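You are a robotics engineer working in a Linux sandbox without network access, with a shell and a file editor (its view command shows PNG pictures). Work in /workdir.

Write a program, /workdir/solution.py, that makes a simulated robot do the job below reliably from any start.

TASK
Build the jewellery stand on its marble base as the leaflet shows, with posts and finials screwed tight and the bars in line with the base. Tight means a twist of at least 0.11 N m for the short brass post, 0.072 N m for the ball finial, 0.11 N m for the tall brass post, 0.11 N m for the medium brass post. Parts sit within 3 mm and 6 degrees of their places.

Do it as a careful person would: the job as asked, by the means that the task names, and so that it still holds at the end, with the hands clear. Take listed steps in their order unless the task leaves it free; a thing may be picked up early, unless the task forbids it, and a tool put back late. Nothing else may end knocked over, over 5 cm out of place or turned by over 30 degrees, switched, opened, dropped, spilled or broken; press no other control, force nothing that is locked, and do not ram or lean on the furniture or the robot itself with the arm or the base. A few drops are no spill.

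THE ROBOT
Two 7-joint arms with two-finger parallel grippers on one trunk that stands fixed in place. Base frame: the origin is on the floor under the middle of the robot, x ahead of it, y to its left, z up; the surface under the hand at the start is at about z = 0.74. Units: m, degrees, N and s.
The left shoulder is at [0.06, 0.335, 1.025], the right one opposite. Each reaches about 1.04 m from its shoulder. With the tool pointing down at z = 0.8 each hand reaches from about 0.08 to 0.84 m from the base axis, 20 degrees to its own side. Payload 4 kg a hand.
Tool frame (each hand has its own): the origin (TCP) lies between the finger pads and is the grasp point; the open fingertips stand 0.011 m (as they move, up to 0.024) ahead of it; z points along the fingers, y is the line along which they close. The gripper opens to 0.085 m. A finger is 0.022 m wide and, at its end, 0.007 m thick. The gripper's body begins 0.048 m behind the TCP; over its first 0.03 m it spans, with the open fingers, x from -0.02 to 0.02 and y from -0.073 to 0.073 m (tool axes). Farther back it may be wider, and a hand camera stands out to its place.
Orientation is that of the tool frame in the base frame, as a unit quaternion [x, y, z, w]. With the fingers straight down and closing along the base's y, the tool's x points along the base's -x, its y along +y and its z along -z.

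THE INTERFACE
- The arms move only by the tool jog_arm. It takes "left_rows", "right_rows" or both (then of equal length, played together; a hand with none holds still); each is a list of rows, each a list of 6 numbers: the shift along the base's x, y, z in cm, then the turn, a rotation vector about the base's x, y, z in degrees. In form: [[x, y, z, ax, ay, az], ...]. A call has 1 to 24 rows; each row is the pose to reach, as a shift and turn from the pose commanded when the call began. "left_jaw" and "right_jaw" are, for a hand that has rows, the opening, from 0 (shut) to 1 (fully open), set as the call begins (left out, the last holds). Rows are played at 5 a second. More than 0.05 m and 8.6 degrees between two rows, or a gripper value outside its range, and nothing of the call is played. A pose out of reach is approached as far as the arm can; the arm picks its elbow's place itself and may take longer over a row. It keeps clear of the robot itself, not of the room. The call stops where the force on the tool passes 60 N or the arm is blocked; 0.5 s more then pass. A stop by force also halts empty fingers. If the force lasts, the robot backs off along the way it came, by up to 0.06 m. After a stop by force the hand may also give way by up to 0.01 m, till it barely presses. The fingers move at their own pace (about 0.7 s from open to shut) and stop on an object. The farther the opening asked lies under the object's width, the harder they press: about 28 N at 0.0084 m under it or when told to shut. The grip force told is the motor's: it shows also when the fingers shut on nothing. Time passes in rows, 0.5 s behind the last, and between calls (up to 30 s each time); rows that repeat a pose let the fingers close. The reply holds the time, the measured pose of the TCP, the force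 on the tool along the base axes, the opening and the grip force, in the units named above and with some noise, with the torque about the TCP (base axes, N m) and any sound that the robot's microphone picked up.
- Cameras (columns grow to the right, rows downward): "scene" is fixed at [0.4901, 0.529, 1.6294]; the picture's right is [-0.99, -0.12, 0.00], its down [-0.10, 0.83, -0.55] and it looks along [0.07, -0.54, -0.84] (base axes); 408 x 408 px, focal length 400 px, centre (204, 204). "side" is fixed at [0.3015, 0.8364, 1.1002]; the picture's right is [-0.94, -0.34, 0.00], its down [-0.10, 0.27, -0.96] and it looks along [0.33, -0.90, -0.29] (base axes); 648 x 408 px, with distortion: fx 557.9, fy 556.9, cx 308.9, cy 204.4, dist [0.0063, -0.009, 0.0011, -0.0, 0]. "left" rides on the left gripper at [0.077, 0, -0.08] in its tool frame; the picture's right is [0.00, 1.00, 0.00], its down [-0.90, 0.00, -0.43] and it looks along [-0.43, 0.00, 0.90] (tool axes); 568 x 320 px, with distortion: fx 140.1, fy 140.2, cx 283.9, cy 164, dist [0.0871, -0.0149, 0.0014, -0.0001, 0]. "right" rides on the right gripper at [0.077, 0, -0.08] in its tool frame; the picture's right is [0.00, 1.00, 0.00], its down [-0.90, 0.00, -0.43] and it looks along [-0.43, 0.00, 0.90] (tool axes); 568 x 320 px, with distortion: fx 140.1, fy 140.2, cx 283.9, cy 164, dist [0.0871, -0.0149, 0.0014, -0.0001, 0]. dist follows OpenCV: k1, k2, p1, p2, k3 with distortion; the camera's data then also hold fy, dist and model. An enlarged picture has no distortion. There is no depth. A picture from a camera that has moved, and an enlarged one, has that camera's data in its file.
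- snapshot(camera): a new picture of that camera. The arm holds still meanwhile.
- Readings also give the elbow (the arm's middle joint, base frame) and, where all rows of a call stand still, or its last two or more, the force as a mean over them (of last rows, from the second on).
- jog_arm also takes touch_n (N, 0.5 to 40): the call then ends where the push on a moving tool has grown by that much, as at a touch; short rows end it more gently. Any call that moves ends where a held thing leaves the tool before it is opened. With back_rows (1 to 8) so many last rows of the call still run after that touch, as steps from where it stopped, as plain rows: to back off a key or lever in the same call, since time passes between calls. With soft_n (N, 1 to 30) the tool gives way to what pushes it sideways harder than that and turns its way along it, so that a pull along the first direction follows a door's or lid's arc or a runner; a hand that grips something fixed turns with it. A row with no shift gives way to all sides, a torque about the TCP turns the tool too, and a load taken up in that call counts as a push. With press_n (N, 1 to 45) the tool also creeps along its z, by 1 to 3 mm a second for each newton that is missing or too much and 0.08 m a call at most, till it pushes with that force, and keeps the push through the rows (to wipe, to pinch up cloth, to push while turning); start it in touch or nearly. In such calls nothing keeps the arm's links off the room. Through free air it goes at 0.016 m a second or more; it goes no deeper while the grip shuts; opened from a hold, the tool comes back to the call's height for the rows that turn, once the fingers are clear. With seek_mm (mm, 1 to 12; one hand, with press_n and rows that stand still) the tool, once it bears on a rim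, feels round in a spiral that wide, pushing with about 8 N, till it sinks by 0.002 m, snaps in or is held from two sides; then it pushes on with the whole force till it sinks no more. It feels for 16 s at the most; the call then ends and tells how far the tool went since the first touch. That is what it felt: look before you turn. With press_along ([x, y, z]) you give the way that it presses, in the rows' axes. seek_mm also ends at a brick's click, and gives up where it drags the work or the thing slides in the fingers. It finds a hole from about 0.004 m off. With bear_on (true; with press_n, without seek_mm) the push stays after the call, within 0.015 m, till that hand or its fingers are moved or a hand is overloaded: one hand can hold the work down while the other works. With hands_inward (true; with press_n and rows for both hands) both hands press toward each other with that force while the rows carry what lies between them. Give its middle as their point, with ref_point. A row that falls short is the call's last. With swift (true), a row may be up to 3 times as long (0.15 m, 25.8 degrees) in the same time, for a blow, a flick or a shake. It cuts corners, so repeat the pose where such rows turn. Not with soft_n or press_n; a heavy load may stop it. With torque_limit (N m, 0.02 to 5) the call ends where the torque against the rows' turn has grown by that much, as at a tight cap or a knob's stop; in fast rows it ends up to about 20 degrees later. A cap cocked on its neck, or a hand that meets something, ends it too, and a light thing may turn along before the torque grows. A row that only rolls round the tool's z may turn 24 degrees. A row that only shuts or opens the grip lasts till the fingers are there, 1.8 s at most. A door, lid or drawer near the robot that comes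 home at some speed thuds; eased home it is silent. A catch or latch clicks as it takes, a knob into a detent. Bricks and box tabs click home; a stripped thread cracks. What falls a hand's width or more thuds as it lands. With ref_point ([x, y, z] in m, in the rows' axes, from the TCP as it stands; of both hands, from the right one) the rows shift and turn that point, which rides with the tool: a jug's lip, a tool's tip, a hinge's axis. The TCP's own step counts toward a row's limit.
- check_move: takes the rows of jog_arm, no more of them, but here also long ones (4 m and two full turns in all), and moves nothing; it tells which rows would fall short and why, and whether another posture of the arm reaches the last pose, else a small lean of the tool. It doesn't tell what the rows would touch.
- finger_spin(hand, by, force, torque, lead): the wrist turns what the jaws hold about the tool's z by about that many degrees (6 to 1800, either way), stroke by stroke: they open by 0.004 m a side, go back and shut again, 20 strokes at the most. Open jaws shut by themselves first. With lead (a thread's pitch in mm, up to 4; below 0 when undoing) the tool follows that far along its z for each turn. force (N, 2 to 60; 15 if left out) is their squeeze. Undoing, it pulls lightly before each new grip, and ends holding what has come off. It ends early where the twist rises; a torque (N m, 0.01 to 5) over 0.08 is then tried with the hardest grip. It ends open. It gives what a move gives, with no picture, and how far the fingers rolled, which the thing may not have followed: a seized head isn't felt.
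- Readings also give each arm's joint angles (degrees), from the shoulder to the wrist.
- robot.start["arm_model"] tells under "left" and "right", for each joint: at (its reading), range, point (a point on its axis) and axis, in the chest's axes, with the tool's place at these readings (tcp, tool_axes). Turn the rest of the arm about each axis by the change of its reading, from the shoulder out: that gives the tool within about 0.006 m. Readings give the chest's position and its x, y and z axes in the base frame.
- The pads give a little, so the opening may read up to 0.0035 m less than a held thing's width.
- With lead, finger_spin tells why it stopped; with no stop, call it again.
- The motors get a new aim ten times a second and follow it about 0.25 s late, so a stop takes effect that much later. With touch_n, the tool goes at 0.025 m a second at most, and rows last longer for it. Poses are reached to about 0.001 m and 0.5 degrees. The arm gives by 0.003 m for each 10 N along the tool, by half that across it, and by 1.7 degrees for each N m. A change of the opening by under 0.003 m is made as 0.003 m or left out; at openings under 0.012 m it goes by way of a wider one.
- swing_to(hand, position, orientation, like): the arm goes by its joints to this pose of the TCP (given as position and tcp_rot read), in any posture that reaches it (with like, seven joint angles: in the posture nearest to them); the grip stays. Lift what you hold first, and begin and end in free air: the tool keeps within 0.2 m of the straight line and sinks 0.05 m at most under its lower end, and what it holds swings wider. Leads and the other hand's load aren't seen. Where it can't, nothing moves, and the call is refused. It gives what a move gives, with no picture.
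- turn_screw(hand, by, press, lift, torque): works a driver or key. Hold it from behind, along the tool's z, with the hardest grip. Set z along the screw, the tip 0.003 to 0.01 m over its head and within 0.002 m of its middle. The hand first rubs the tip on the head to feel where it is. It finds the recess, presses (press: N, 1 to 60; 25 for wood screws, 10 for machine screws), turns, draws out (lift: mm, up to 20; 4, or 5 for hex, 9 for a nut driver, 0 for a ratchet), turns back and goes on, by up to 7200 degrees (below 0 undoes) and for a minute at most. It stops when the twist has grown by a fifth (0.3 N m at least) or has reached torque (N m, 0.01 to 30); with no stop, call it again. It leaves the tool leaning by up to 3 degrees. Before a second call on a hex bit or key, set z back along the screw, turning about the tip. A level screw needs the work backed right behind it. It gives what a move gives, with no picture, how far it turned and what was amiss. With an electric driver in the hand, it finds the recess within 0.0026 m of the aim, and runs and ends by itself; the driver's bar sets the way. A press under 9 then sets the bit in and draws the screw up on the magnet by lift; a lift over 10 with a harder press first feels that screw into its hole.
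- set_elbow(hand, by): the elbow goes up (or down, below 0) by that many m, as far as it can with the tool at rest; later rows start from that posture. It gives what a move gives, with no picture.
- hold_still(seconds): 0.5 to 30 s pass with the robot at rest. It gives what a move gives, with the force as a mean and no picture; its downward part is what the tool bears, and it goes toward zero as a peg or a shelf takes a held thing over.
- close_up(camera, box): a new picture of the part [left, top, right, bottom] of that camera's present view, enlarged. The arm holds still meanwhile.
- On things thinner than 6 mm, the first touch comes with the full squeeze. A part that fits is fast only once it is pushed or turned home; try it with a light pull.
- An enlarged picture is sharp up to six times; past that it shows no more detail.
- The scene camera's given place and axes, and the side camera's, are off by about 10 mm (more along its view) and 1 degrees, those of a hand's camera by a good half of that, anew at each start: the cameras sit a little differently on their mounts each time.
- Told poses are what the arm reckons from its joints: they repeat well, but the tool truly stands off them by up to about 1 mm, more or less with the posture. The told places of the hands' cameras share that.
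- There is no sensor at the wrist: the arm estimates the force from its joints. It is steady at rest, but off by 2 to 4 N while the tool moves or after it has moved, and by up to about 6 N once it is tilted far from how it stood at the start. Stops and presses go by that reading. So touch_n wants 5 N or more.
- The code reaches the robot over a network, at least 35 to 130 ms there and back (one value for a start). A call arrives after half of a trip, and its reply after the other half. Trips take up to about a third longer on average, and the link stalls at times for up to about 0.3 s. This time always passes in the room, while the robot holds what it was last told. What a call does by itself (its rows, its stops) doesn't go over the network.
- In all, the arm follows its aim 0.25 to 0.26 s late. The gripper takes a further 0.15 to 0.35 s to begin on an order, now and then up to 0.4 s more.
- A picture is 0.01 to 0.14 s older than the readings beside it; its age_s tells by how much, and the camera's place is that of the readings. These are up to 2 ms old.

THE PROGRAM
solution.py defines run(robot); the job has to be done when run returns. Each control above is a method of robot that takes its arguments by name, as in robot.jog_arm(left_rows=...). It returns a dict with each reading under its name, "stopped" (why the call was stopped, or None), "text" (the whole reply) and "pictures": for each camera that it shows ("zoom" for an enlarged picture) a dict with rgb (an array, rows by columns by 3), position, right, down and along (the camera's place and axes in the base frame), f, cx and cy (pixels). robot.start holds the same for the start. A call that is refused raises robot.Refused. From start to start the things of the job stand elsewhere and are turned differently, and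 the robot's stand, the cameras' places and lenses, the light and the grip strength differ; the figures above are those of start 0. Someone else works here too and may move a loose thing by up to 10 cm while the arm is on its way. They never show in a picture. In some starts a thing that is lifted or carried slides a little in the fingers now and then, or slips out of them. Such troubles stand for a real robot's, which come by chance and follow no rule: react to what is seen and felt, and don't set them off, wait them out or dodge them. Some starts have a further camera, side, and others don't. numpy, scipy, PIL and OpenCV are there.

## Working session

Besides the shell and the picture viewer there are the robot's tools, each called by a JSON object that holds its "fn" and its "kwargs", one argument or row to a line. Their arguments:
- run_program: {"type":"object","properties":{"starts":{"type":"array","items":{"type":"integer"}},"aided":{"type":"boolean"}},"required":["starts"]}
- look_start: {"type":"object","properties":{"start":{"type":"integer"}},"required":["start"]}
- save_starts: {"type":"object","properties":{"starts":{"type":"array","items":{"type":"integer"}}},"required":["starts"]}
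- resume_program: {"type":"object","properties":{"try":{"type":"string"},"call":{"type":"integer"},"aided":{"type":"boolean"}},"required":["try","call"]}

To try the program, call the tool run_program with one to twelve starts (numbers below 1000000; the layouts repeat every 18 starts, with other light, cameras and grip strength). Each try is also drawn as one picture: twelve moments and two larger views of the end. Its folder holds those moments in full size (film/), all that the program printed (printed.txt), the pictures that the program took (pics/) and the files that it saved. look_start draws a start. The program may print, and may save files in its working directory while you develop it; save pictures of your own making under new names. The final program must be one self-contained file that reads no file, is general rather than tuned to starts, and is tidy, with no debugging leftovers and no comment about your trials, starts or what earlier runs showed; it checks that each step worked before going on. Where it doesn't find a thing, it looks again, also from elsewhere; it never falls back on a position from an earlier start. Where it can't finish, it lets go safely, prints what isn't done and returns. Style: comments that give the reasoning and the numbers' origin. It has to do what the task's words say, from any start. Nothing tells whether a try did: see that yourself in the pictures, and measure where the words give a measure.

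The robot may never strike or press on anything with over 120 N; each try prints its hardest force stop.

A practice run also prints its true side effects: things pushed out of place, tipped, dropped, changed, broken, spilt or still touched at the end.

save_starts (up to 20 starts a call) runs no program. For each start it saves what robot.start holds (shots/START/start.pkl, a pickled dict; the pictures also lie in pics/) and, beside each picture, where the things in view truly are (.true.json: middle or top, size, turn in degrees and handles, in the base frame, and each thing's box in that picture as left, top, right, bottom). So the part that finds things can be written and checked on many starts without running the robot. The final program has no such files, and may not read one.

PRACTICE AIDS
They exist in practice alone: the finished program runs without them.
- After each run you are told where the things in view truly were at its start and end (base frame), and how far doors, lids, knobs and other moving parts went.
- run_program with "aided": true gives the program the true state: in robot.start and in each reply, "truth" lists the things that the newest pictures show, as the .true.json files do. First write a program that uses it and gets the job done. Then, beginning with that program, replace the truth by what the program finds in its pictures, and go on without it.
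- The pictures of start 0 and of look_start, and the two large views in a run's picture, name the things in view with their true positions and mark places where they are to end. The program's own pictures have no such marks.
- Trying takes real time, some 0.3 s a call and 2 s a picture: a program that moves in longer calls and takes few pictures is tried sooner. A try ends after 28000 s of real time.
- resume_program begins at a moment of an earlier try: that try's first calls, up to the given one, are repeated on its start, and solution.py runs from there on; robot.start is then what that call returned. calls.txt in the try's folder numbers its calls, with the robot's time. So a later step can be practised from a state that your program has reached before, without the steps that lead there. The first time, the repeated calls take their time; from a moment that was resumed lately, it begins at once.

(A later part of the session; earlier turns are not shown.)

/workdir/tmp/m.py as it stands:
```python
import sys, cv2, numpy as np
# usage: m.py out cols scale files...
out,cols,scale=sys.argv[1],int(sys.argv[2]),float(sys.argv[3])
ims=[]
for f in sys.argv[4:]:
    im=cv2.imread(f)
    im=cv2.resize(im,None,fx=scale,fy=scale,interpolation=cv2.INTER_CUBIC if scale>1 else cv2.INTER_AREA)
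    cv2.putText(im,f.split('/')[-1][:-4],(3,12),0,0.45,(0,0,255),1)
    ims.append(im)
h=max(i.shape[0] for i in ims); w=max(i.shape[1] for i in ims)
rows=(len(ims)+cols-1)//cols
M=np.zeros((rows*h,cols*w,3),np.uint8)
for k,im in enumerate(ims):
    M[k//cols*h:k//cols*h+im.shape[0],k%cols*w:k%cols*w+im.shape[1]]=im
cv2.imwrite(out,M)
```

```bash
cd /workdir; cat runs/009_start0/printed.txt | grep -v '^$' | cut -c1-200 | head -52; F=$(ls runs/009_start0/pics/*_zoom.png); python3 tmp/m.py tmp/a.png 3 0.8 $(echo "$F" | tail -6)
```

```text
push t 176.6 p [0.6126 0.1181 0.8359] rot [  0.2  -0.2 180. ] w 0.016 ff 28.2 F [-0.6  0.7  2.9] M [-0.08, 0.25, 0.03] j7 -18.3 stop None
push t 177.4 p [0.6126 0.1181 0.8359] rot [  -0.2    0.2 -179.9] w 0.016 ff 28.3 F [-2.2  1.5  7.6] M [-0.07, 0.33, 0.06] j7 -18.3 stop None
push t 178.2 p [0.6126 0.1181 0.8359] rot [  -0.2    0.2 -179.9] w 0.016 ff 28.0 F [-3.6  2.  11.1] M [-0.02, 0.37, 0.03] j7 -18.3 stop None
push t 178.9 p [0.6126 0.1181 0.8359] rot [  -0.    -0.  -179.9] w 0.016 ff 27.8 F [-5.1  2.7 15.4] M [-0.02, 0.39, 0.04] j7 -18.3 stop None
push t 179.8 p [0.6126 0.1181 0.8356] rot [   0.2   -0.  -179.9] w 0.016 ff 27.8 F [-6.3  3.4 17.9] M [-0.06, 0.3, 0.08] j7 -18.3 stop None
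push t 180.5 p [0.6133 0.1181 0.8334] rot [   0.4   -0.  -179.9] w 0.016 ff 27.8 F [-5.8  3.9 18.2] M [-0.08, 0.22, 0.2] j7 -18.3 stop None
push t 181.3 p [0.6141 0.1179 0.83  ] rot [   0.5   -0.  -179.9] w 0.016 ff 27.6 F [-3.7  4.  17. ] M [-0.12, 0.17, 0.1] j7 -18.3 stop None
tl 0.1 t 186.5 p [0.6113 0.1187 0.8168] rot [  0.5  -0.2 167.9] w 0.0216 ff 0.1 F [-0.9  1.1 -0.2] M [-0.11, 0.21, 0.0] j7 -7.9 stop None
tl 0.15 t 188.3 p [0.6108 0.1181 0.8166] rot [  0.6  -0.5 155.6] w 0.0216 ff 0.0 F [-0.3  1.5  0.8] M [-0.12, 0.11, -0.04] j7 2.3 stop None
tl 0.2 t 190.4 p [0.6109 0.1183 0.817 ] rot [  0.5  -0.5 144. ] w 0.0216 ff 0.1 F [ 0.5  0.8 -0.1] M [0.0, 0.39, 0.03] j7 12.0 stop None
tl 0.3 t 192.2 p [0.6106 0.1182 0.8168] rot [  0.1  -0.1 131.8] w 0.0216 ff 0.1 F [0.7 1.9 0.1] M [-0.13, 0.26, 0.0] j7 22.5 stop None
tl 0.4 t 194.0 p [0.6104 0.1186 0.8167] rot [  0.1  -0.4 119.9] w 0.0216 ff 0.1 F [-0.7  0.7  1. ] M [0.02, -0.23, -0.04] j7 32.5 stop None
    truth [[([0.612, 0.117, 0.81], -3.0, 0)]]
tl 0.1 t 196.2 p [0.612  0.1193 0.8168] rot [  0.4  -0.4 119.3] w 0.0156 ff 27.8 F [ 0.9  1.8 -0.7] M [-0.2, -0.01, -0.03] j7 33.1 stop stopped in row 2 (left hand): the torque grew by the amount aske
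tl 0.15 t 198.8 p [0.612  0.1199 0.817 ] rot [  0.3  -0.4 107.8] w 0.016 ff 27.7 F [0.  1.9 1. ] M [-0.19, 0.03, 0.1] j7 42.9 stop None
tl 0.2 t 200.1 p [0.6125 0.1192 0.8168] rot [  0.4  -0.5 103. ] w 0.016 ff 27.9 F [-0.5  1.4  0.8] M [-0.22, -0.1, -0.19] j7 46.9 stop stopped in row 4 (left hand): the torque grew by the amount asked
tl 0.3 t 202.7 p [0.6128 0.119  0.8168] rot [ 0.4 -0.5 91.8] w 0.0156 ff 28.1 F [0.1 0.6 0.1] M [-0.05, 0.15, 0.11] j7 56.4 stop None
tl 0.4 t 204.4 p [0.6132 0.1203 0.8166] rot [ 0.2 -0.7 79.6] w 0.016 ff 27.6 F [2.4 3.  0.4] M [-0.18, 0.12, 0.21] j7 66.7 stop None
    truth [[([0.612, 0.117, 0.81], -6.0, 0)]]
spin t 215.3 p [0.6128 0.1183 0.8279] rot [ -0.4   0.3 110.1] w 0.0248 ff 0.0 F [0.1 1.3 1. ] M [-0.02, 0.14, 0.07] j7 41.3 stop None
fingers rolled: 40.0 | strokes: 1
    truth [[([0.612, 0.117, 0.81], -7.0, 0)]]
bar t 226.5 p [ 0.554  -0.2692  0.7775] rot [  0.   -0.5 -89.8] w 0.018 ff 27.7 F [ 1.4 -1.   0.6] M [0.08, 0.25, -0.02] j7 58.2 stop None
down t 233.7 p [0.6146 0.1178 0.8771] rot [ -0.3   0.3 -89.7] w 0.018 ff 27.1 F [ 0.8 -0.4  0.4] M [-0.01, 0.07, -0.1] j7 49.1 stop stopped in row 1 (right hand): the force on the tool changed by as m
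seek t 241.1 p [0.6111 0.1168 0.856 ] rot [  1.1   0.1 -89.8] w 0.018 ff 27.8 F [ 1.4 -0.7 -0.2] M [0.33, 0.22, -0.07] j7 45.9 stop stopped in row 3 (right hand): it sank and bears again, or is held f
    truth [[([0.611, 0.116, 0.84], -90.0, 0)], [([0.612, 0.117, 0.81], -7.0, 0)]]
finial t 252.9 p [0.6171 0.2913 0.7757] rot [-0.1  0.4 90.2] w 0.0212 ff 27.7 F [0.6 1.3 1. ] M [-0.25, 0.27, 0.06] j7 73.8 stop None
down (1.0, 0) t 260.0 p [0.6134 0.1182 0.8747] rot [  0.    0.2 150.2] w 0.0212 ff 27.1 F [-0.2  0.8  2.6] M [-0.14, 0.15, 0.02] j7 6.7 stop None
    truth [[([0.613, 0.117, 0.856], -30.0, 0)]]
down (1, -1) t 262.1 p [0.614 0.117 0.88 ] rot [ -0.2   0.2 149.7] w 0.0212 ff 28.2 F [ 0.5  1.7 -2.4] M [-0.17, 0.25, -0.14] j7 7.1 stop stopped in row 1 (left hand): the force on the tool changed by
    truth [[([0.613, 0.116, 0.861], -31.0, 10)]]
turned t 264.5 p [0.6132 0.1162 0.881 ] rot [ 0.1  0.1 29.5] w 0.0212 ff 27.6 F [-3.6  0.3  2.3] M [-0.32, 0.07, -0.09] j7 98.4 stop None
    truth [[([0.611, 0.116, 0.84], -90.0, 0)], [([0.612, 0.116, 0.863], -151.0, 9)], [([0.612, 0.117, 0.81], -7.0, 0)]]
    truth [[([0.612, 0.118, 0.856], -154.0, 0)]]
turned t 272.2 p [0.6121 0.1171 0.88  ] rot [-0.1  0.1 29.5] w 0.0216 ff 27.6 F [-4.6  0.9  0.7] M [-0.13, 0.34, 0.04] j7 98.2 stop None
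    truth [[([0.612, 0.117, 0.84], -90.0, 1)], [([0.613, 0.117, 0.856], 85.0, 3)], [([0.612, 0.117, 0.81], -7.0, 0)]]
    truth [[([0.612, 0.117, 0.856], 85.0, 0)]]
turned t 279.9 p [0.6122 0.1171 0.8797] rot [-0.1  0.1 29.3] w 0.0212 ff 27.4 F [-5.3  2.9  0.2] M [-0.31, 0.21, 0.0] j7 98.3 stop None
    truth [[([0.612, 0.117, 0.84], -91.0, 0)], [([0.613, 0.117, 0.856], -38.0, 2)], [([0.612, 0.117, 0.81], -7.0, 0)]]
    truth [[([0.612, 0.117, 0.856], -38.0, 0)]]
turned t 287.2 p [0.6124 0.117  0.8792] rot [-0.2  0.  29.5] w 0.0212 ff 27.6 F [-5.  -1.3  0.2] M [-0.12, 0.31, 0.1] j7 98.1 stop None
    truth [[([0.612, 0.117, 0.84], -92.0, 0)], [([0.613, 0.117, 0.857], -160.0, 3)], [([0.612, 0.117, 0.81], -7.0, 0)]]
    truth [[([0.612, 0.117, 0.856], -163.0, 0)]]
turned t 294.9 p [0.6123 0.1173 0.8791] rot [ 0.2  0.  29.7] w 0.0208 ff 27.4 F [-4.8  0.   1.2] M [-0.23, 0.5, -0.02] j7 98.0 stop None
    truth [[([0.612, 0.117, 0.84], -92.0, 0)], [([0.613, 0.117, 0.856], 76.0, 1)], [([0.612, 0.117, 0.81], -7.0, 0)]]
    truth [[([0.613, 0.117, 0.856], 75.0, 0)]]
turned t 302.2 p [0.6123 0.1171 0.8787] rot [ 0.1  0.1 29.4] w 0.0208 ff 28.2 F [-6.   0.2  0.3] M [-0.12, 0.05, -0.09] j7 98.1 stop None
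    truth [[([0.612, 0.116, 0.84], -92.0, 0)], [([0.613, 0.117, 0.857], -45.0, 1)], [([0.612, 0.117, 0.81], -7.0, 0)]]
    truth [[([0.612, 0.117, 0.856], -46.0, 0)]]
turned t 310.7 p [0.6125 0.1167 0.8784] rot [ 0.1  0.1 29.9] w 0.0208 ff 27.9 F [-3.1  4.4  2. ] M [-0.01, 0.38, -0.12] j7 97.8 stop None
    truth [[([0.612, 0.117, 0.84], -94.0, 0)], [([0.612, 0.117, 0.856], -166.0, 1)], [([0.612, 0.117, 0.81], -7.0, 0)]]
    truth [[([0.612, 0.117, 0.856], -166.0, 0)]]
```

View /workdir/tmp/a.png

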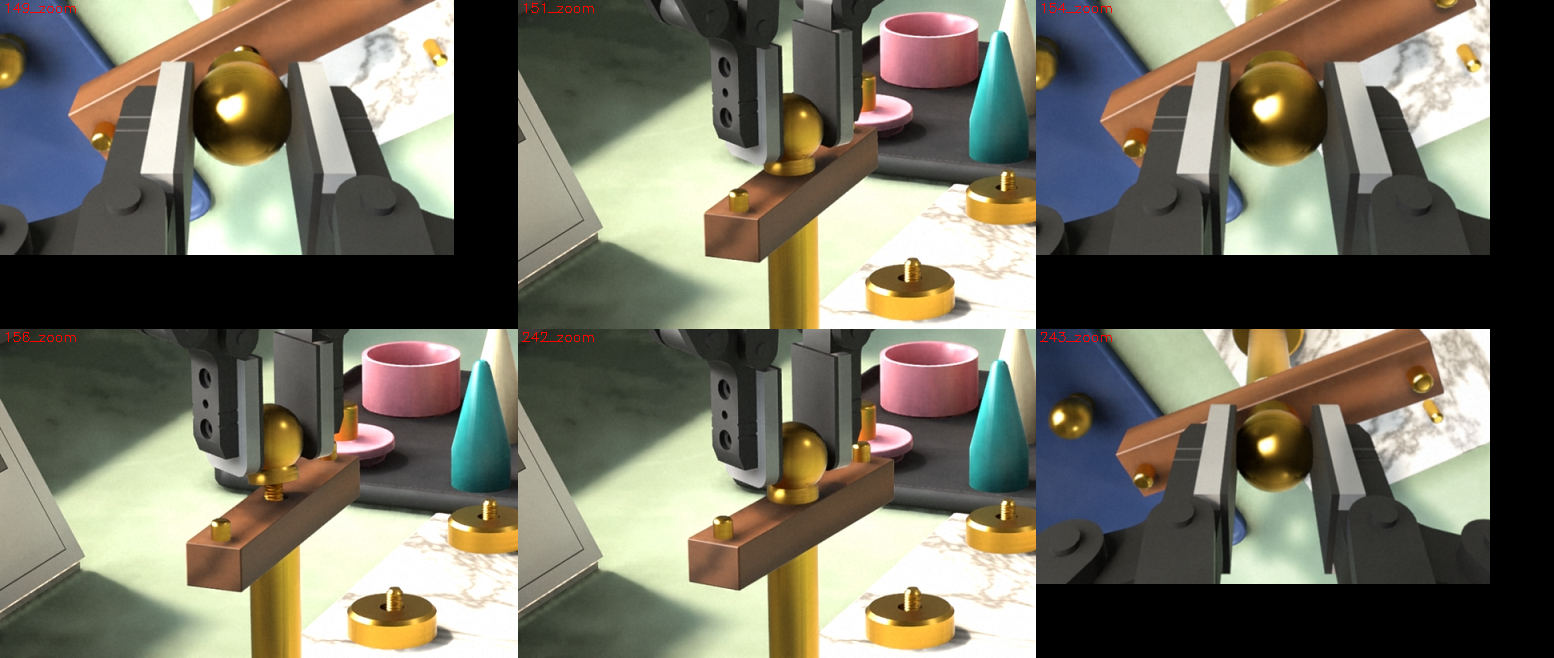

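```bash
cd /workdir && ls -la . dev tmp runs | head -120 && cat dev/core0.py
```

```text
.:
total 40
drwxr-xr-x  8 agent agent 4096 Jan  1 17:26 .
drwxr-xr-x 22 root  root  4096 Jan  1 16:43 ..
drwxr-xr-x  2 agent agent 4096 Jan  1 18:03 dev
drwxr-xr-x  2 agent agent 4096 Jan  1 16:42 pics
drwxr-xr-x 10 agent agent 4096 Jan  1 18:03 runs
drwxr-xr-x 20 agent agent 4096 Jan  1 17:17 shots
-rw-r--r--  1 agent agent 6262 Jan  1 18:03 solution.py
drwxr-xr-x  3 agent agent 4096 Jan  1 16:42 start0
drwxr-xr-x  2 agent agent 4096 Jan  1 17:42 tmp

dev:
total 36
drwxr-xr-x 2 agent agent 4096 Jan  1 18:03 .
drwxr-xr-x 8 agent agent 4096 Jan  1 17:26 ..
-rw-r--r-- 1 agent agent 3454 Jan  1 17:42 core0.py
-rw-r--r-- 1 agent agent 1437 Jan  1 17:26 e1.py
-rw-r--r-- 1 agent agent 2341 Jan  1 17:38 e2.py
-rw-r--r-- 1 agent agent 1998 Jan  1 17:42 e3.py
-rw-r--r-- 1 agent agent 2530 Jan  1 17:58 e4.py
-rw-r--r-- 1 agent agent 2808 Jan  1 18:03 e5.py
-rw-r--r-- 1 agent agent 1621 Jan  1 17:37 vis0.py

runs:
total 40
drwxr-xr-x 10 agent agent 4096 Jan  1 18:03 .
drwxr-xr-x  8 agent agent 4096 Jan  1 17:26 ..
drwxr-xr-x  4 agent agent 4096 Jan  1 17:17 002_start0
drwxr-xr-x  4 agent agent 4096 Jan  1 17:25 003_start13
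drwxr-xr-x  4 agent agent 4096 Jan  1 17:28 004_start0
drwxr-xr-x  4 agent agent 4096 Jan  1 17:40 005_start0
drwxr-xr-x  4 agent agent 4096 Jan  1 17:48 006_start0
drwxr-xr-x  4 agent agent 4096 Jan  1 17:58 007_start0
drwxr-xr-x  4 agent agent 4096 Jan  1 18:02 008_start0
drwxr-xr-x  4 agent agent 4096 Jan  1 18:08 009_start0

tmp:
total 17428
drwxr-xr-x 2 agent agent    4096 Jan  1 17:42 .
drwxr-xr-x 8 agent agent    4096 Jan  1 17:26 ..
-rw-r--r-- 1 agent agent 1273452 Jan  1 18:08 a.png
-rw-r--r-- 1 agent agent 3979250 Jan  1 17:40 b.png
-rw-r--r-- 1 agent agent     492 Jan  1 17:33 c1.py
-rw-r--r-- 1 agent agent     979 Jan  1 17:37 c2.py
-rw-r--r-- 1 agent agent    2393 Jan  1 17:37 c3.py
-rw-r--r-- 1 agent agent    3817 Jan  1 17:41 c4.py
-rw-r--r-- 1 agent agent     986 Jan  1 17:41 c5.py
-rw-r--r-- 1 agent agent    3054 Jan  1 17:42 c6.py
-rw-r--r-- 1 agent agent     500 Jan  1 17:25 lst.py
-rw-r--r-- 1 agent agent     624 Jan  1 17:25 m.py
-rw-r--r-- 1 agent agent    1143 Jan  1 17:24 mont.py
-rw-r--r-- 1 agent agent     176 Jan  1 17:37 offL0.npy
-rw-r--r-- 1 agent agent 2544174 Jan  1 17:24 scene_0.png
-rw-r--r-- 1 agent agent 2525799 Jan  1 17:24 scene_1.png
-rw-r--r-- 1 agent agent 2479463 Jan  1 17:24 side_0.png
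-rw-r--r-- 1 agent agent 2495292 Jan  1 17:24 side_1.png
-rw-r--r-- 1 agent agent 2482864 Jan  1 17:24 side_2.png
import numpy as np, pickle, time
from scipy.spatial.transform import Rotation as Rot
DOWN = np.diag([-1.0, 1.0, -1.0])
def rz(d): return Rot.from_euler('z', d, degrees=True).as_matrix()
def ry(d): return Rot.from_euler('y', d, degrees=True).as_matrix()
def rx(d): return Rot.from_euler('x', d, degrees=True).as_matrix()
LOG=[]
class Arm:
    def __init__(s, robot, side):
        s.robot, s.side = robot, side
        s.take(robot.start)
    def take(s, r):
        s.r = r
        s.p = np.array(r[s.side+'_position']); s.R = Rot.from_quat(r[s.side+'_tcp_rot']).as_matrix()
        s.w = r[s.side+'_grip_width']; s.f=np.array(r[s.side+'_force'])
        return r
    def jog(s, rows, jaw=None, **kw):
        a = {s.side+'_rows': [list(map(float,x)) for x in rows]}
        if jaw is not None: a[s.side+'_jaw'] = float(np.clip(jaw/0.085,0,1))
        t=time.time()
        r=s.take(s.robot.jog_arm(**a, **kw))
        s.dt=time.time()-t
        return r
    def move(s, p, R=None, jaw=None, step=0.04, **kw):
        R = s.R if R is None else R
        d = np.array(p)-s.p; w = Rot.from_matrix(R@s.R.T).as_rotvec(degrees=True)
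        n = max(1,int(np.ceil(max(np.linalg.norm(d)/step, np.linalg.norm(w)/8))))
        if n>24:
            s.jog([np.r_[d*100,w]*(k+1)/n for k in range(24)], jaw, **kw)
            return s.move(p,R,jaw,step,**kw)
        return s.jog([np.r_[d*100,w]*(k+1)/n for k in range(n)], jaw, **kw)
    def say(s,tag=''):
        r=s.r
        print(tag,'t',r['t'],'p',s.p,'rot',Rot.from_matrix(s.R@DOWN.T).as_rotvec(degrees=True).round(1),'w',s.w,'ff',r[s.side+'_finger_force'],'F',s.f,'M',r[s.side+'_moment'],'j7',r[s.side+'_joint angles'][6],'stop',r['stopped'])
    def snap(s):
        r=s.robot.snapshot(camera=s.side); pic=r['pictures'][s.side]
        LOG.append(dict(pic=pic,p=s.p,R=s.R,w=s.w,side=s.side,truth=r.get('truth'))); s.pic=pic
        return pic
    def zoom(s, point, k):
        Rc=np.array([[0,1,0],[-0.902,0,-0.431],[-0.431,0,0.902]])
        q=Rc@(s.R.T@(np.array(point)-s.p)-np.array([0.077,0,-0.08]))
        x=q[:2]/q[2]; r2=x@x; x=x*(1+0.0871*r2-0.0149*r2*r2)
        u,v=283.9+140.1*x[0],164+140.1*x[1]
        hw,hh=284/k,160/k
        u=np.clip(u,hw,568-hw); v=np.clip(v,hh,320-hh)
        t=time.time()
        r=s.robot.close_up(camera=s.side,box=[float(u-hw),float(v-hh),float(u+hw),float(v+hh)])
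        pic=r['pictures']['zoom']
        LOG.append(dict(pic=pic,p=s.p,R=s.R,w=s.w,side=s.side,truth=r.get('truth')))
        s.dt=time.time()-t
        return pic
def dump():
    pickle.dump(LOG,open('log.pkl','wb'))
def fixed(robot,cam,point,k,p=None):
    p=p or robot.start['pictures'].get(cam) or robot.snapshot(camera=cam)['pictures'][cam]; Rc=np.array([p['right'],p['down'],p['along']])
    q=Rc@(np.array(point)-p['position']); u=p['cx']+p['f']*q[0]/q[2]; v=p['cy']+p['f']*q[1]/q[2]
    H,W=p['rgb'].shape[:2]; hw,hh=W/2/k,H/2/k
    u=np.clip(u,hw,W-hw); v=np.clip(v,hh,H-hh)
    r=robot.close_up(camera=cam,box=[float(u-hw),float(v-hh),float(u+hw),float(v+hh)])
    return r['pictures']['zoom']
def extra(r):
    return ' | '.join(l for l in r['text'].split('\n') if not l.startswith(('left_','right_','chest','t:','left joints','right joints')))
def tru(r,name):
    return [(t['centre'],t['yaw'],t['tilt']) for t in r.get('truth',[]) if name in t['name']]
np.set_printoptions(precision=4,suppress=True,linewidth=200)
def tip(w): return 0.011+np.sqrt(0.05715**2-(w/2-0.0054)**2)-0.04347
```

```bash
cd /workdir && cat dev/vis0.py && cat dev/e2.py dev/e3.py dev/e5.py 2>/dev/null | head -400
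```

```text
import pickle, numpy as np, cv2
from scipy.spatial.transform import Rotation as Rot
from scipy.optimize import least_squares
np.set_printoptions(precision=4,suppress=True,linewidth=200)
class View:
    def __init__(s,pic,off=np.zeros(6)):
        s.pic=pic; s.rgb=pic['rgb']
        R=np.array([pic['right'],pic['down'],pic['along']],float).T
        u,_,vt=np.linalg.svd(R); s.R0=u@vt; s.p0=np.array(pic['position'],float)
        s.f=pic['f']; s.fy=pic.get('fy',s.f); s.c=np.array([pic['cx'],pic['cy']]); s.dist=pic.get('dist')
        s.set(off)
    def set(s,off):
        s.p=s.p0+s.R0@off[:3]; s.R=s.R0@Rot.from_rotvec(off[3:6]).as_matrix(); return s
    def proj(s,X):
        q=(np.asarray(X)-s.p)@s.R; x=q[...,:2]/q[...,2:]
        if s.dist is not None:
            k1,k2,p1,p2,k3=s.dist; r2=(x**2).sum(-1,keepdims=True); a,b=x[...,:1],x[...,1:]
            x=x*(1+k1*r2+k2*r2**2+k3*r2**3)+np.concatenate([2*p1*a*b+p2*(r2+2*a*a),p1*(r2+2*b*b)+2*p2*a*b],-1)
        return x*[s.f,s.fy]+s.c+PIX
    def ray(s,uv):
        x=(np.asarray(uv,float)-s.c-PIX)/[s.f,s.fy]
        assert s.dist is None
        return np.concatenate([x,np.ones_like(x[...,:1])],-1)@s.R.T
    def hit(s,uv,z):
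        d=s.ray(uv); return s.p+d*((z-s.p[2])/d[...,2:])
    def ortho(s,x0,y0,nx,ny,res,z):
        X,Y=np.meshgrid(x0+res*np.arange(nx),y0+res*np.arange(ny),indexing='ij')
        uv=s.proj(np.stack([X,Y,np.full_like(X,z)],-1)).astype(np.float32)
        im=cv2.remap(s.rgb,uv[...,0],uv[...,1],cv2.INTER_CUBIC)
        h,w=s.rgb.shape[:2]
        return im,(uv[...,0]>1)&(uv[...,0]<w-2)&(uv[...,1]>1)&(uv[...,1]<h-2)
PIX=-0.5
def fixed(robot,cam,point,k):
    p=robot.start['pictures'][cam]; Rc=np.array([p['right'],p['down'],p['along']])
    q=Rc@(np.array(point)-p['position']); u=p['cx']+p['f']*q[0]/q[2]; v=p['cy']+p['f']*q[1]/q[2]
    H,W=p['rgb'].shape[:2]; hw,hh=W/2/k,H/2/k
    u=np.clip(u,hw,W-hw); v=np.clip(v,hh,H-hh)
    r=robot.close_up(camera=cam,box=[float(u-hw),float(v-hh),float(u+hw),float(v+hh)])
    return r['pictures']['zoom']
def run(robot):
    L=Arm(robot,'left'); Rr=Arm(robot,'right')
    Rr.move([0.45,-0.45,1.03],DOWN)
    P=np.array([0.42,0.33,0.95])
    L.move(P,rz(16)@DOWN); L.say()
    for i in range(6):
        L.take(robot.hold_still(seconds=0.5)); L.say(); pic=L.snap(); print('   cam',pic['position'],pic['along'],pic['right'])
    for yaw,jaws in ((16,(0.085,)),(106,(0.085,0.05,0.03,0.016))):
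        L.move(P,rz(yaw)@DOWN); L.say()
        for j in jaws:
            L.jog([[0]*6],jaw=j); L.say()
            LOG.append(dict(pic=fixed(robot,'side',P+[0,0,0.06],1.6),p=L.p,R=L.R,w=L.w,side='side'))
            L.snap()
    L.move([0.52,0.29,0.95],DOWN,jaw=0.085); L.say()
    for d in (0.1,0.05,0.05,-0.05,-0.05,-0.1,0.02,0.02,0.02):
        L.jog([[d,0,0,0,0,0]]); L.say(f'dx {d}')
    for d in (0.1,0.05,0.05,-0.05,-0.05,-0.1,0.02,0.02,0.02):
        L.jog([[0,d,0,0,0,0]]); L.say(f'dy {d}')
    # oblique views of the parts
    L.move([0.56,0.29,0.83],ry(-45)@DOWN); L.say(); L.jog([[0]*6]); L.snap()
    for X,k in (([0.537,0.29,0.75],5),([0.617,0.29,0.757],6),([0.702,0.29,0.785],4),([0.702,0.23,0.82],2.5)): L.zoom(X,k)
    L.move([0.56,0.29,0.95],DOWN)
    L.move([0.5,0.01,0.9],ry(-45)@DOWN);L.move([0.5,0.01,0.80],ry(-45)@DOWN); L.say(); L.jog([[0]*6]); L.snap()
    for X,k in (([0.533,0.023,0.765],6),([0.613,0.011,0.765],6),([0.533,-0.07,0.765],4),([0.56,0.0,0.765],2)): L.zoom(X,k)
    L.move([0.5,0.01,0.9],ry(-45)@DOWN);L.move([0.45,0.3,1.0],DOWN)
    Rr.move([0.56,-0.27,0.95],ry(-45)@DOWN);Rr.move([0.60,-0.27,0.83],ry(-45)@DOWN); Rr.say(); Rr.jog([[0]*6]); Rr.snap()
    for X,k in (([0.602,-0.27,0.76],3),([0.654,-0.21,0.77],4),([0.67,-0.28,0.77],4),([0.725,-0.315,0.758],5),([0.725,-0.225,0.758],5)): Rr.zoom(X,k)
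    for X in ([0.725,-0.225,0.758],[0.725,-0.315,0.758],[0.555,-0.27,0.76],[0.617,0.29,0.757],[0.702,0.29,0.80]):
        LOG.append(dict(pic=fixed(robot,'side',X,6),side='side'))
    dump()
def run(robot):
    L=Arm(robot,'left'); Rr=Arm(robot,'right')
    Rr.move([0.45,-0.45,1.03],DOWN)
    studs=[np.array([0.6126,0.0106+d]) for d in (0.1076,0,-0.1076)]
    for k,(y,err) in enumerate(((0.23,0),(0.29,0.0017),(0.35,0.003))):
        c=np.array([0.5373,y+0.001]); z=0.7465+tip(0.032)
        L.move([*c,0.83],DOWN,jaw=0.046); L.move([*c,z],DOWN,step=0.02); L.say('at')
        L.jog([[0]*6],jaw=0.02); L.say('grip'); print(extra(L.r))
        L.move([*c,0.83],DOWN); L.zoom(L.p-[0,0,0.02],4)
        s=studs[k]+[err,0]
        L.move([*s,0.83],DOWN); L.move([*s,z+0.015+0.021],DOWN); L.say('over'); L.zoom(L.p-[0,0,0.03],4)
        L.move([*s,z+0.013],DOWN,touch_n=6); L.say('down'); print(extra(L.r)); L.zoom(L.p-[0,0,0.03],4)
        if L.p[2]>z+0.02:
            L.jog([[0]*6]*3,press_n=10,seek_mm=5); L.say('seek'); print(extra(L.r))
            L.move([*L.p[:2],z+0.013],DOWN,touch_n=6); L.say('down'); print(extra(L.r))
        L.jog([[0]*6],jaw=0.044); L.say('open'); L.move([*s,0.83],DOWN); L.snap(); print(tru(robot.snapshot(camera='scene'),'collar'))
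    c=np.array([0.7023,0.291]); z=0.745+0.06-0.026+tip(0.016)
    L.move([0.61,0.1,0.95],rz(90)@DOWN)
    L.move([*c,0.95],rz(90)@DOWN,jaw=0.03); L.move([*c,z],rz(90)@DOWN,step=0.02); L.say('at')
    L.jog([[0]*6],jaw=0.005); L.say('grip')
    L.move([*c,0.95],rz(90)@DOWN); L.zoom(L.p-[0,0,0.02],3)
    s=studs[0]
    L.move([*s,0.95],rz(90)@DOWN);L.move([*s,0.90],rz(180)@DOWN); L.move([*s,z+0.015+0.021],rz(180)@DOWN); L.say('over'); L.zoom(L.p-[0,0,0.05],4); fixed(robot,'side',[*s,0.79],6)
    L.move([*s,z+0.02],rz(180)@DOWN,touch_n=6); L.say('down'); print(extra(L.r)); L.zoom(L.p-[0,0,0.05],4); fixed(robot,'side',[*s,0.79],6)
    print(tru(robot.snapshot(camera='scene'),'short'))
    for i in range(8):
        r=L.take(robot.finger_spin(hand='left',by=360,lead=1.0,torque=0.15)); L.say('spin'); print(extra(r)); fixed(robot,'side',[*s,0.79],6)
        print(tru(robot.snapshot(camera='scene'),'short'))
    dump()
def T(robot,*names):
    r=robot.snapshot(camera='side'); print('    truth',[[x for x in tru(r,n) if x[0][2]>0.79] for n in names])
def still(L):
    r=L.take(L.robot.hold_still(seconds=0.5)); return np.array(r[L.side+'_moment']),np.array(r[L.side+'_force'])
def run(robot):
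    r=robot.hold_still(seconds=0.5); 
    L=Arm.__new__(Arm); L.robot=robot; L.side='left'; L.take(r)
    Rr=Arm.__new__(Arm); Rr.robot=robot; Rr.side='right'; Rr.take(r)
    sp=robot.snapshot(camera='side')['pictures']['side']
    s=np.array([0.6126,0.1182])
    z0=L.p[2]
    L.move([*s,z0+0.008],rz(180)@DOWN); L.jog([[0]*6]*2,jaw=0.0)
    for i in range(7):
        L.jog([[0,0,-0.25,0,0,0]]); L.say('push')
    L.jog([[0]*6],jaw=0.022); L.move([*s,z0],rz(180)@DOWN)
    for jaw in (0.022,0.0):
        L.jog([[0]*6]*2,jaw=jaw)
        for tl in (0.1,0.15,0.2,0.3,0.4):
            L.jog([[0,0,0,0,0,-2*(k+1)] for k in range(6)],torque_limit=tl); L.say(f'tl {tl}'); 
        T(robot,'short')
    L.jog([[0]*6],jaw=0.024); L.move([*s,z0],rz(150)@DOWN)
    r=L.take(robot.finger_spin(hand='left',by=40,lead=1.0,torque=0.3,force=50)); L.say('spin'); print(extra(r)); T(robot,'short')
    L.jog([[0]*6],jaw=0.03)
    L.move([*s,0.95],rz(90)@DOWN); L.move([0.5,0.33,0.95],rz(90)@DOWN)
    b=np.array([0.555,-0.27]); z=0.7525+tip(0.018); Y=rz(-90)@DOWN
    Rr.move([*b,0.9],Y,jaw=0.03); Rr.move([*b,z],Y,step=0.02); Rr.jog([[0]*6],jaw=0.005); Rr.say('bar')
    Rr.move([*b,0.92],Y)
    s2=np.array([0.6123,0.1172])
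    Rr.move([*s2,0.92],Y); Rr.move([*s2,z-0.751+0.854],Y)
    Rr.move([*s2,z-0.751+0.828],Y,touch_n=6); Rr.say('down')
    if Rr.p[2]>z-0.751+0.836:
        Rr.jog([[0]*6]*3,press_n=10,seek_mm=5); Rr.say('seek')
    Rr.jog([[0]*6],jaw=0.03); Rr.move([*s2,0.92],Y); Rr.move([0.45,-0.3,0.95],Y)
    T(robot,'bar','short')
    c=np.array([0.6173,0.291]); z=0.745+0.007+tip(0.022)
    L.move([*c,0.9],rz(90)@DOWN,jaw=0.036); L.move([*c,z],rz(90)@DOWN,step=0.02); L.jog([[0]*6],jaw=0.01); L.say('finial')
    L.move([*c,0.92],rz(90)@DOWN); L.move([*s,0.92],rz(150)@DOWN)
    for d in ((1.0,0),(1,-1),(0,-1),(2,0),(1,1),(0,0)):
        q=s+np.array(d)/1000
        L.move([*q,z-0.745+0.854],rz(150)@DOWN); L.zoom(L.p-[0,0,0.02],5)
        L.move([*q,z-0.745+0.842],rz(150)@DOWN,touch_n=6); L.say(f'down {d}'); fixed(robot,'side',[*s,0.85],6,sp)
        T(robot,'finial')
        if L.p[2]>z-0.745+0.8452: break
    for i in range(13):
        L.jog([[0,0,-0.0333*(k+1)/6,0,0,-20*(k+1)] for k in range(6)]); L.say('turned'); print(extra(L.r))
        T(robot,'bar','finial','short')
        L.jog([[0]*6],jaw=0.028); T(robot,'finial')
        L.jog([[0,0,0,0,0,24*(k+1)] for k in range(5)])
        L.jog([[0]*6],jaw=0.01)
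        if L.w<0.015: break
    fixed(robot,'side',[*s,0.85],6,sp); L.zoom(L.p-[0,0,0.02],4)
    dump()
```

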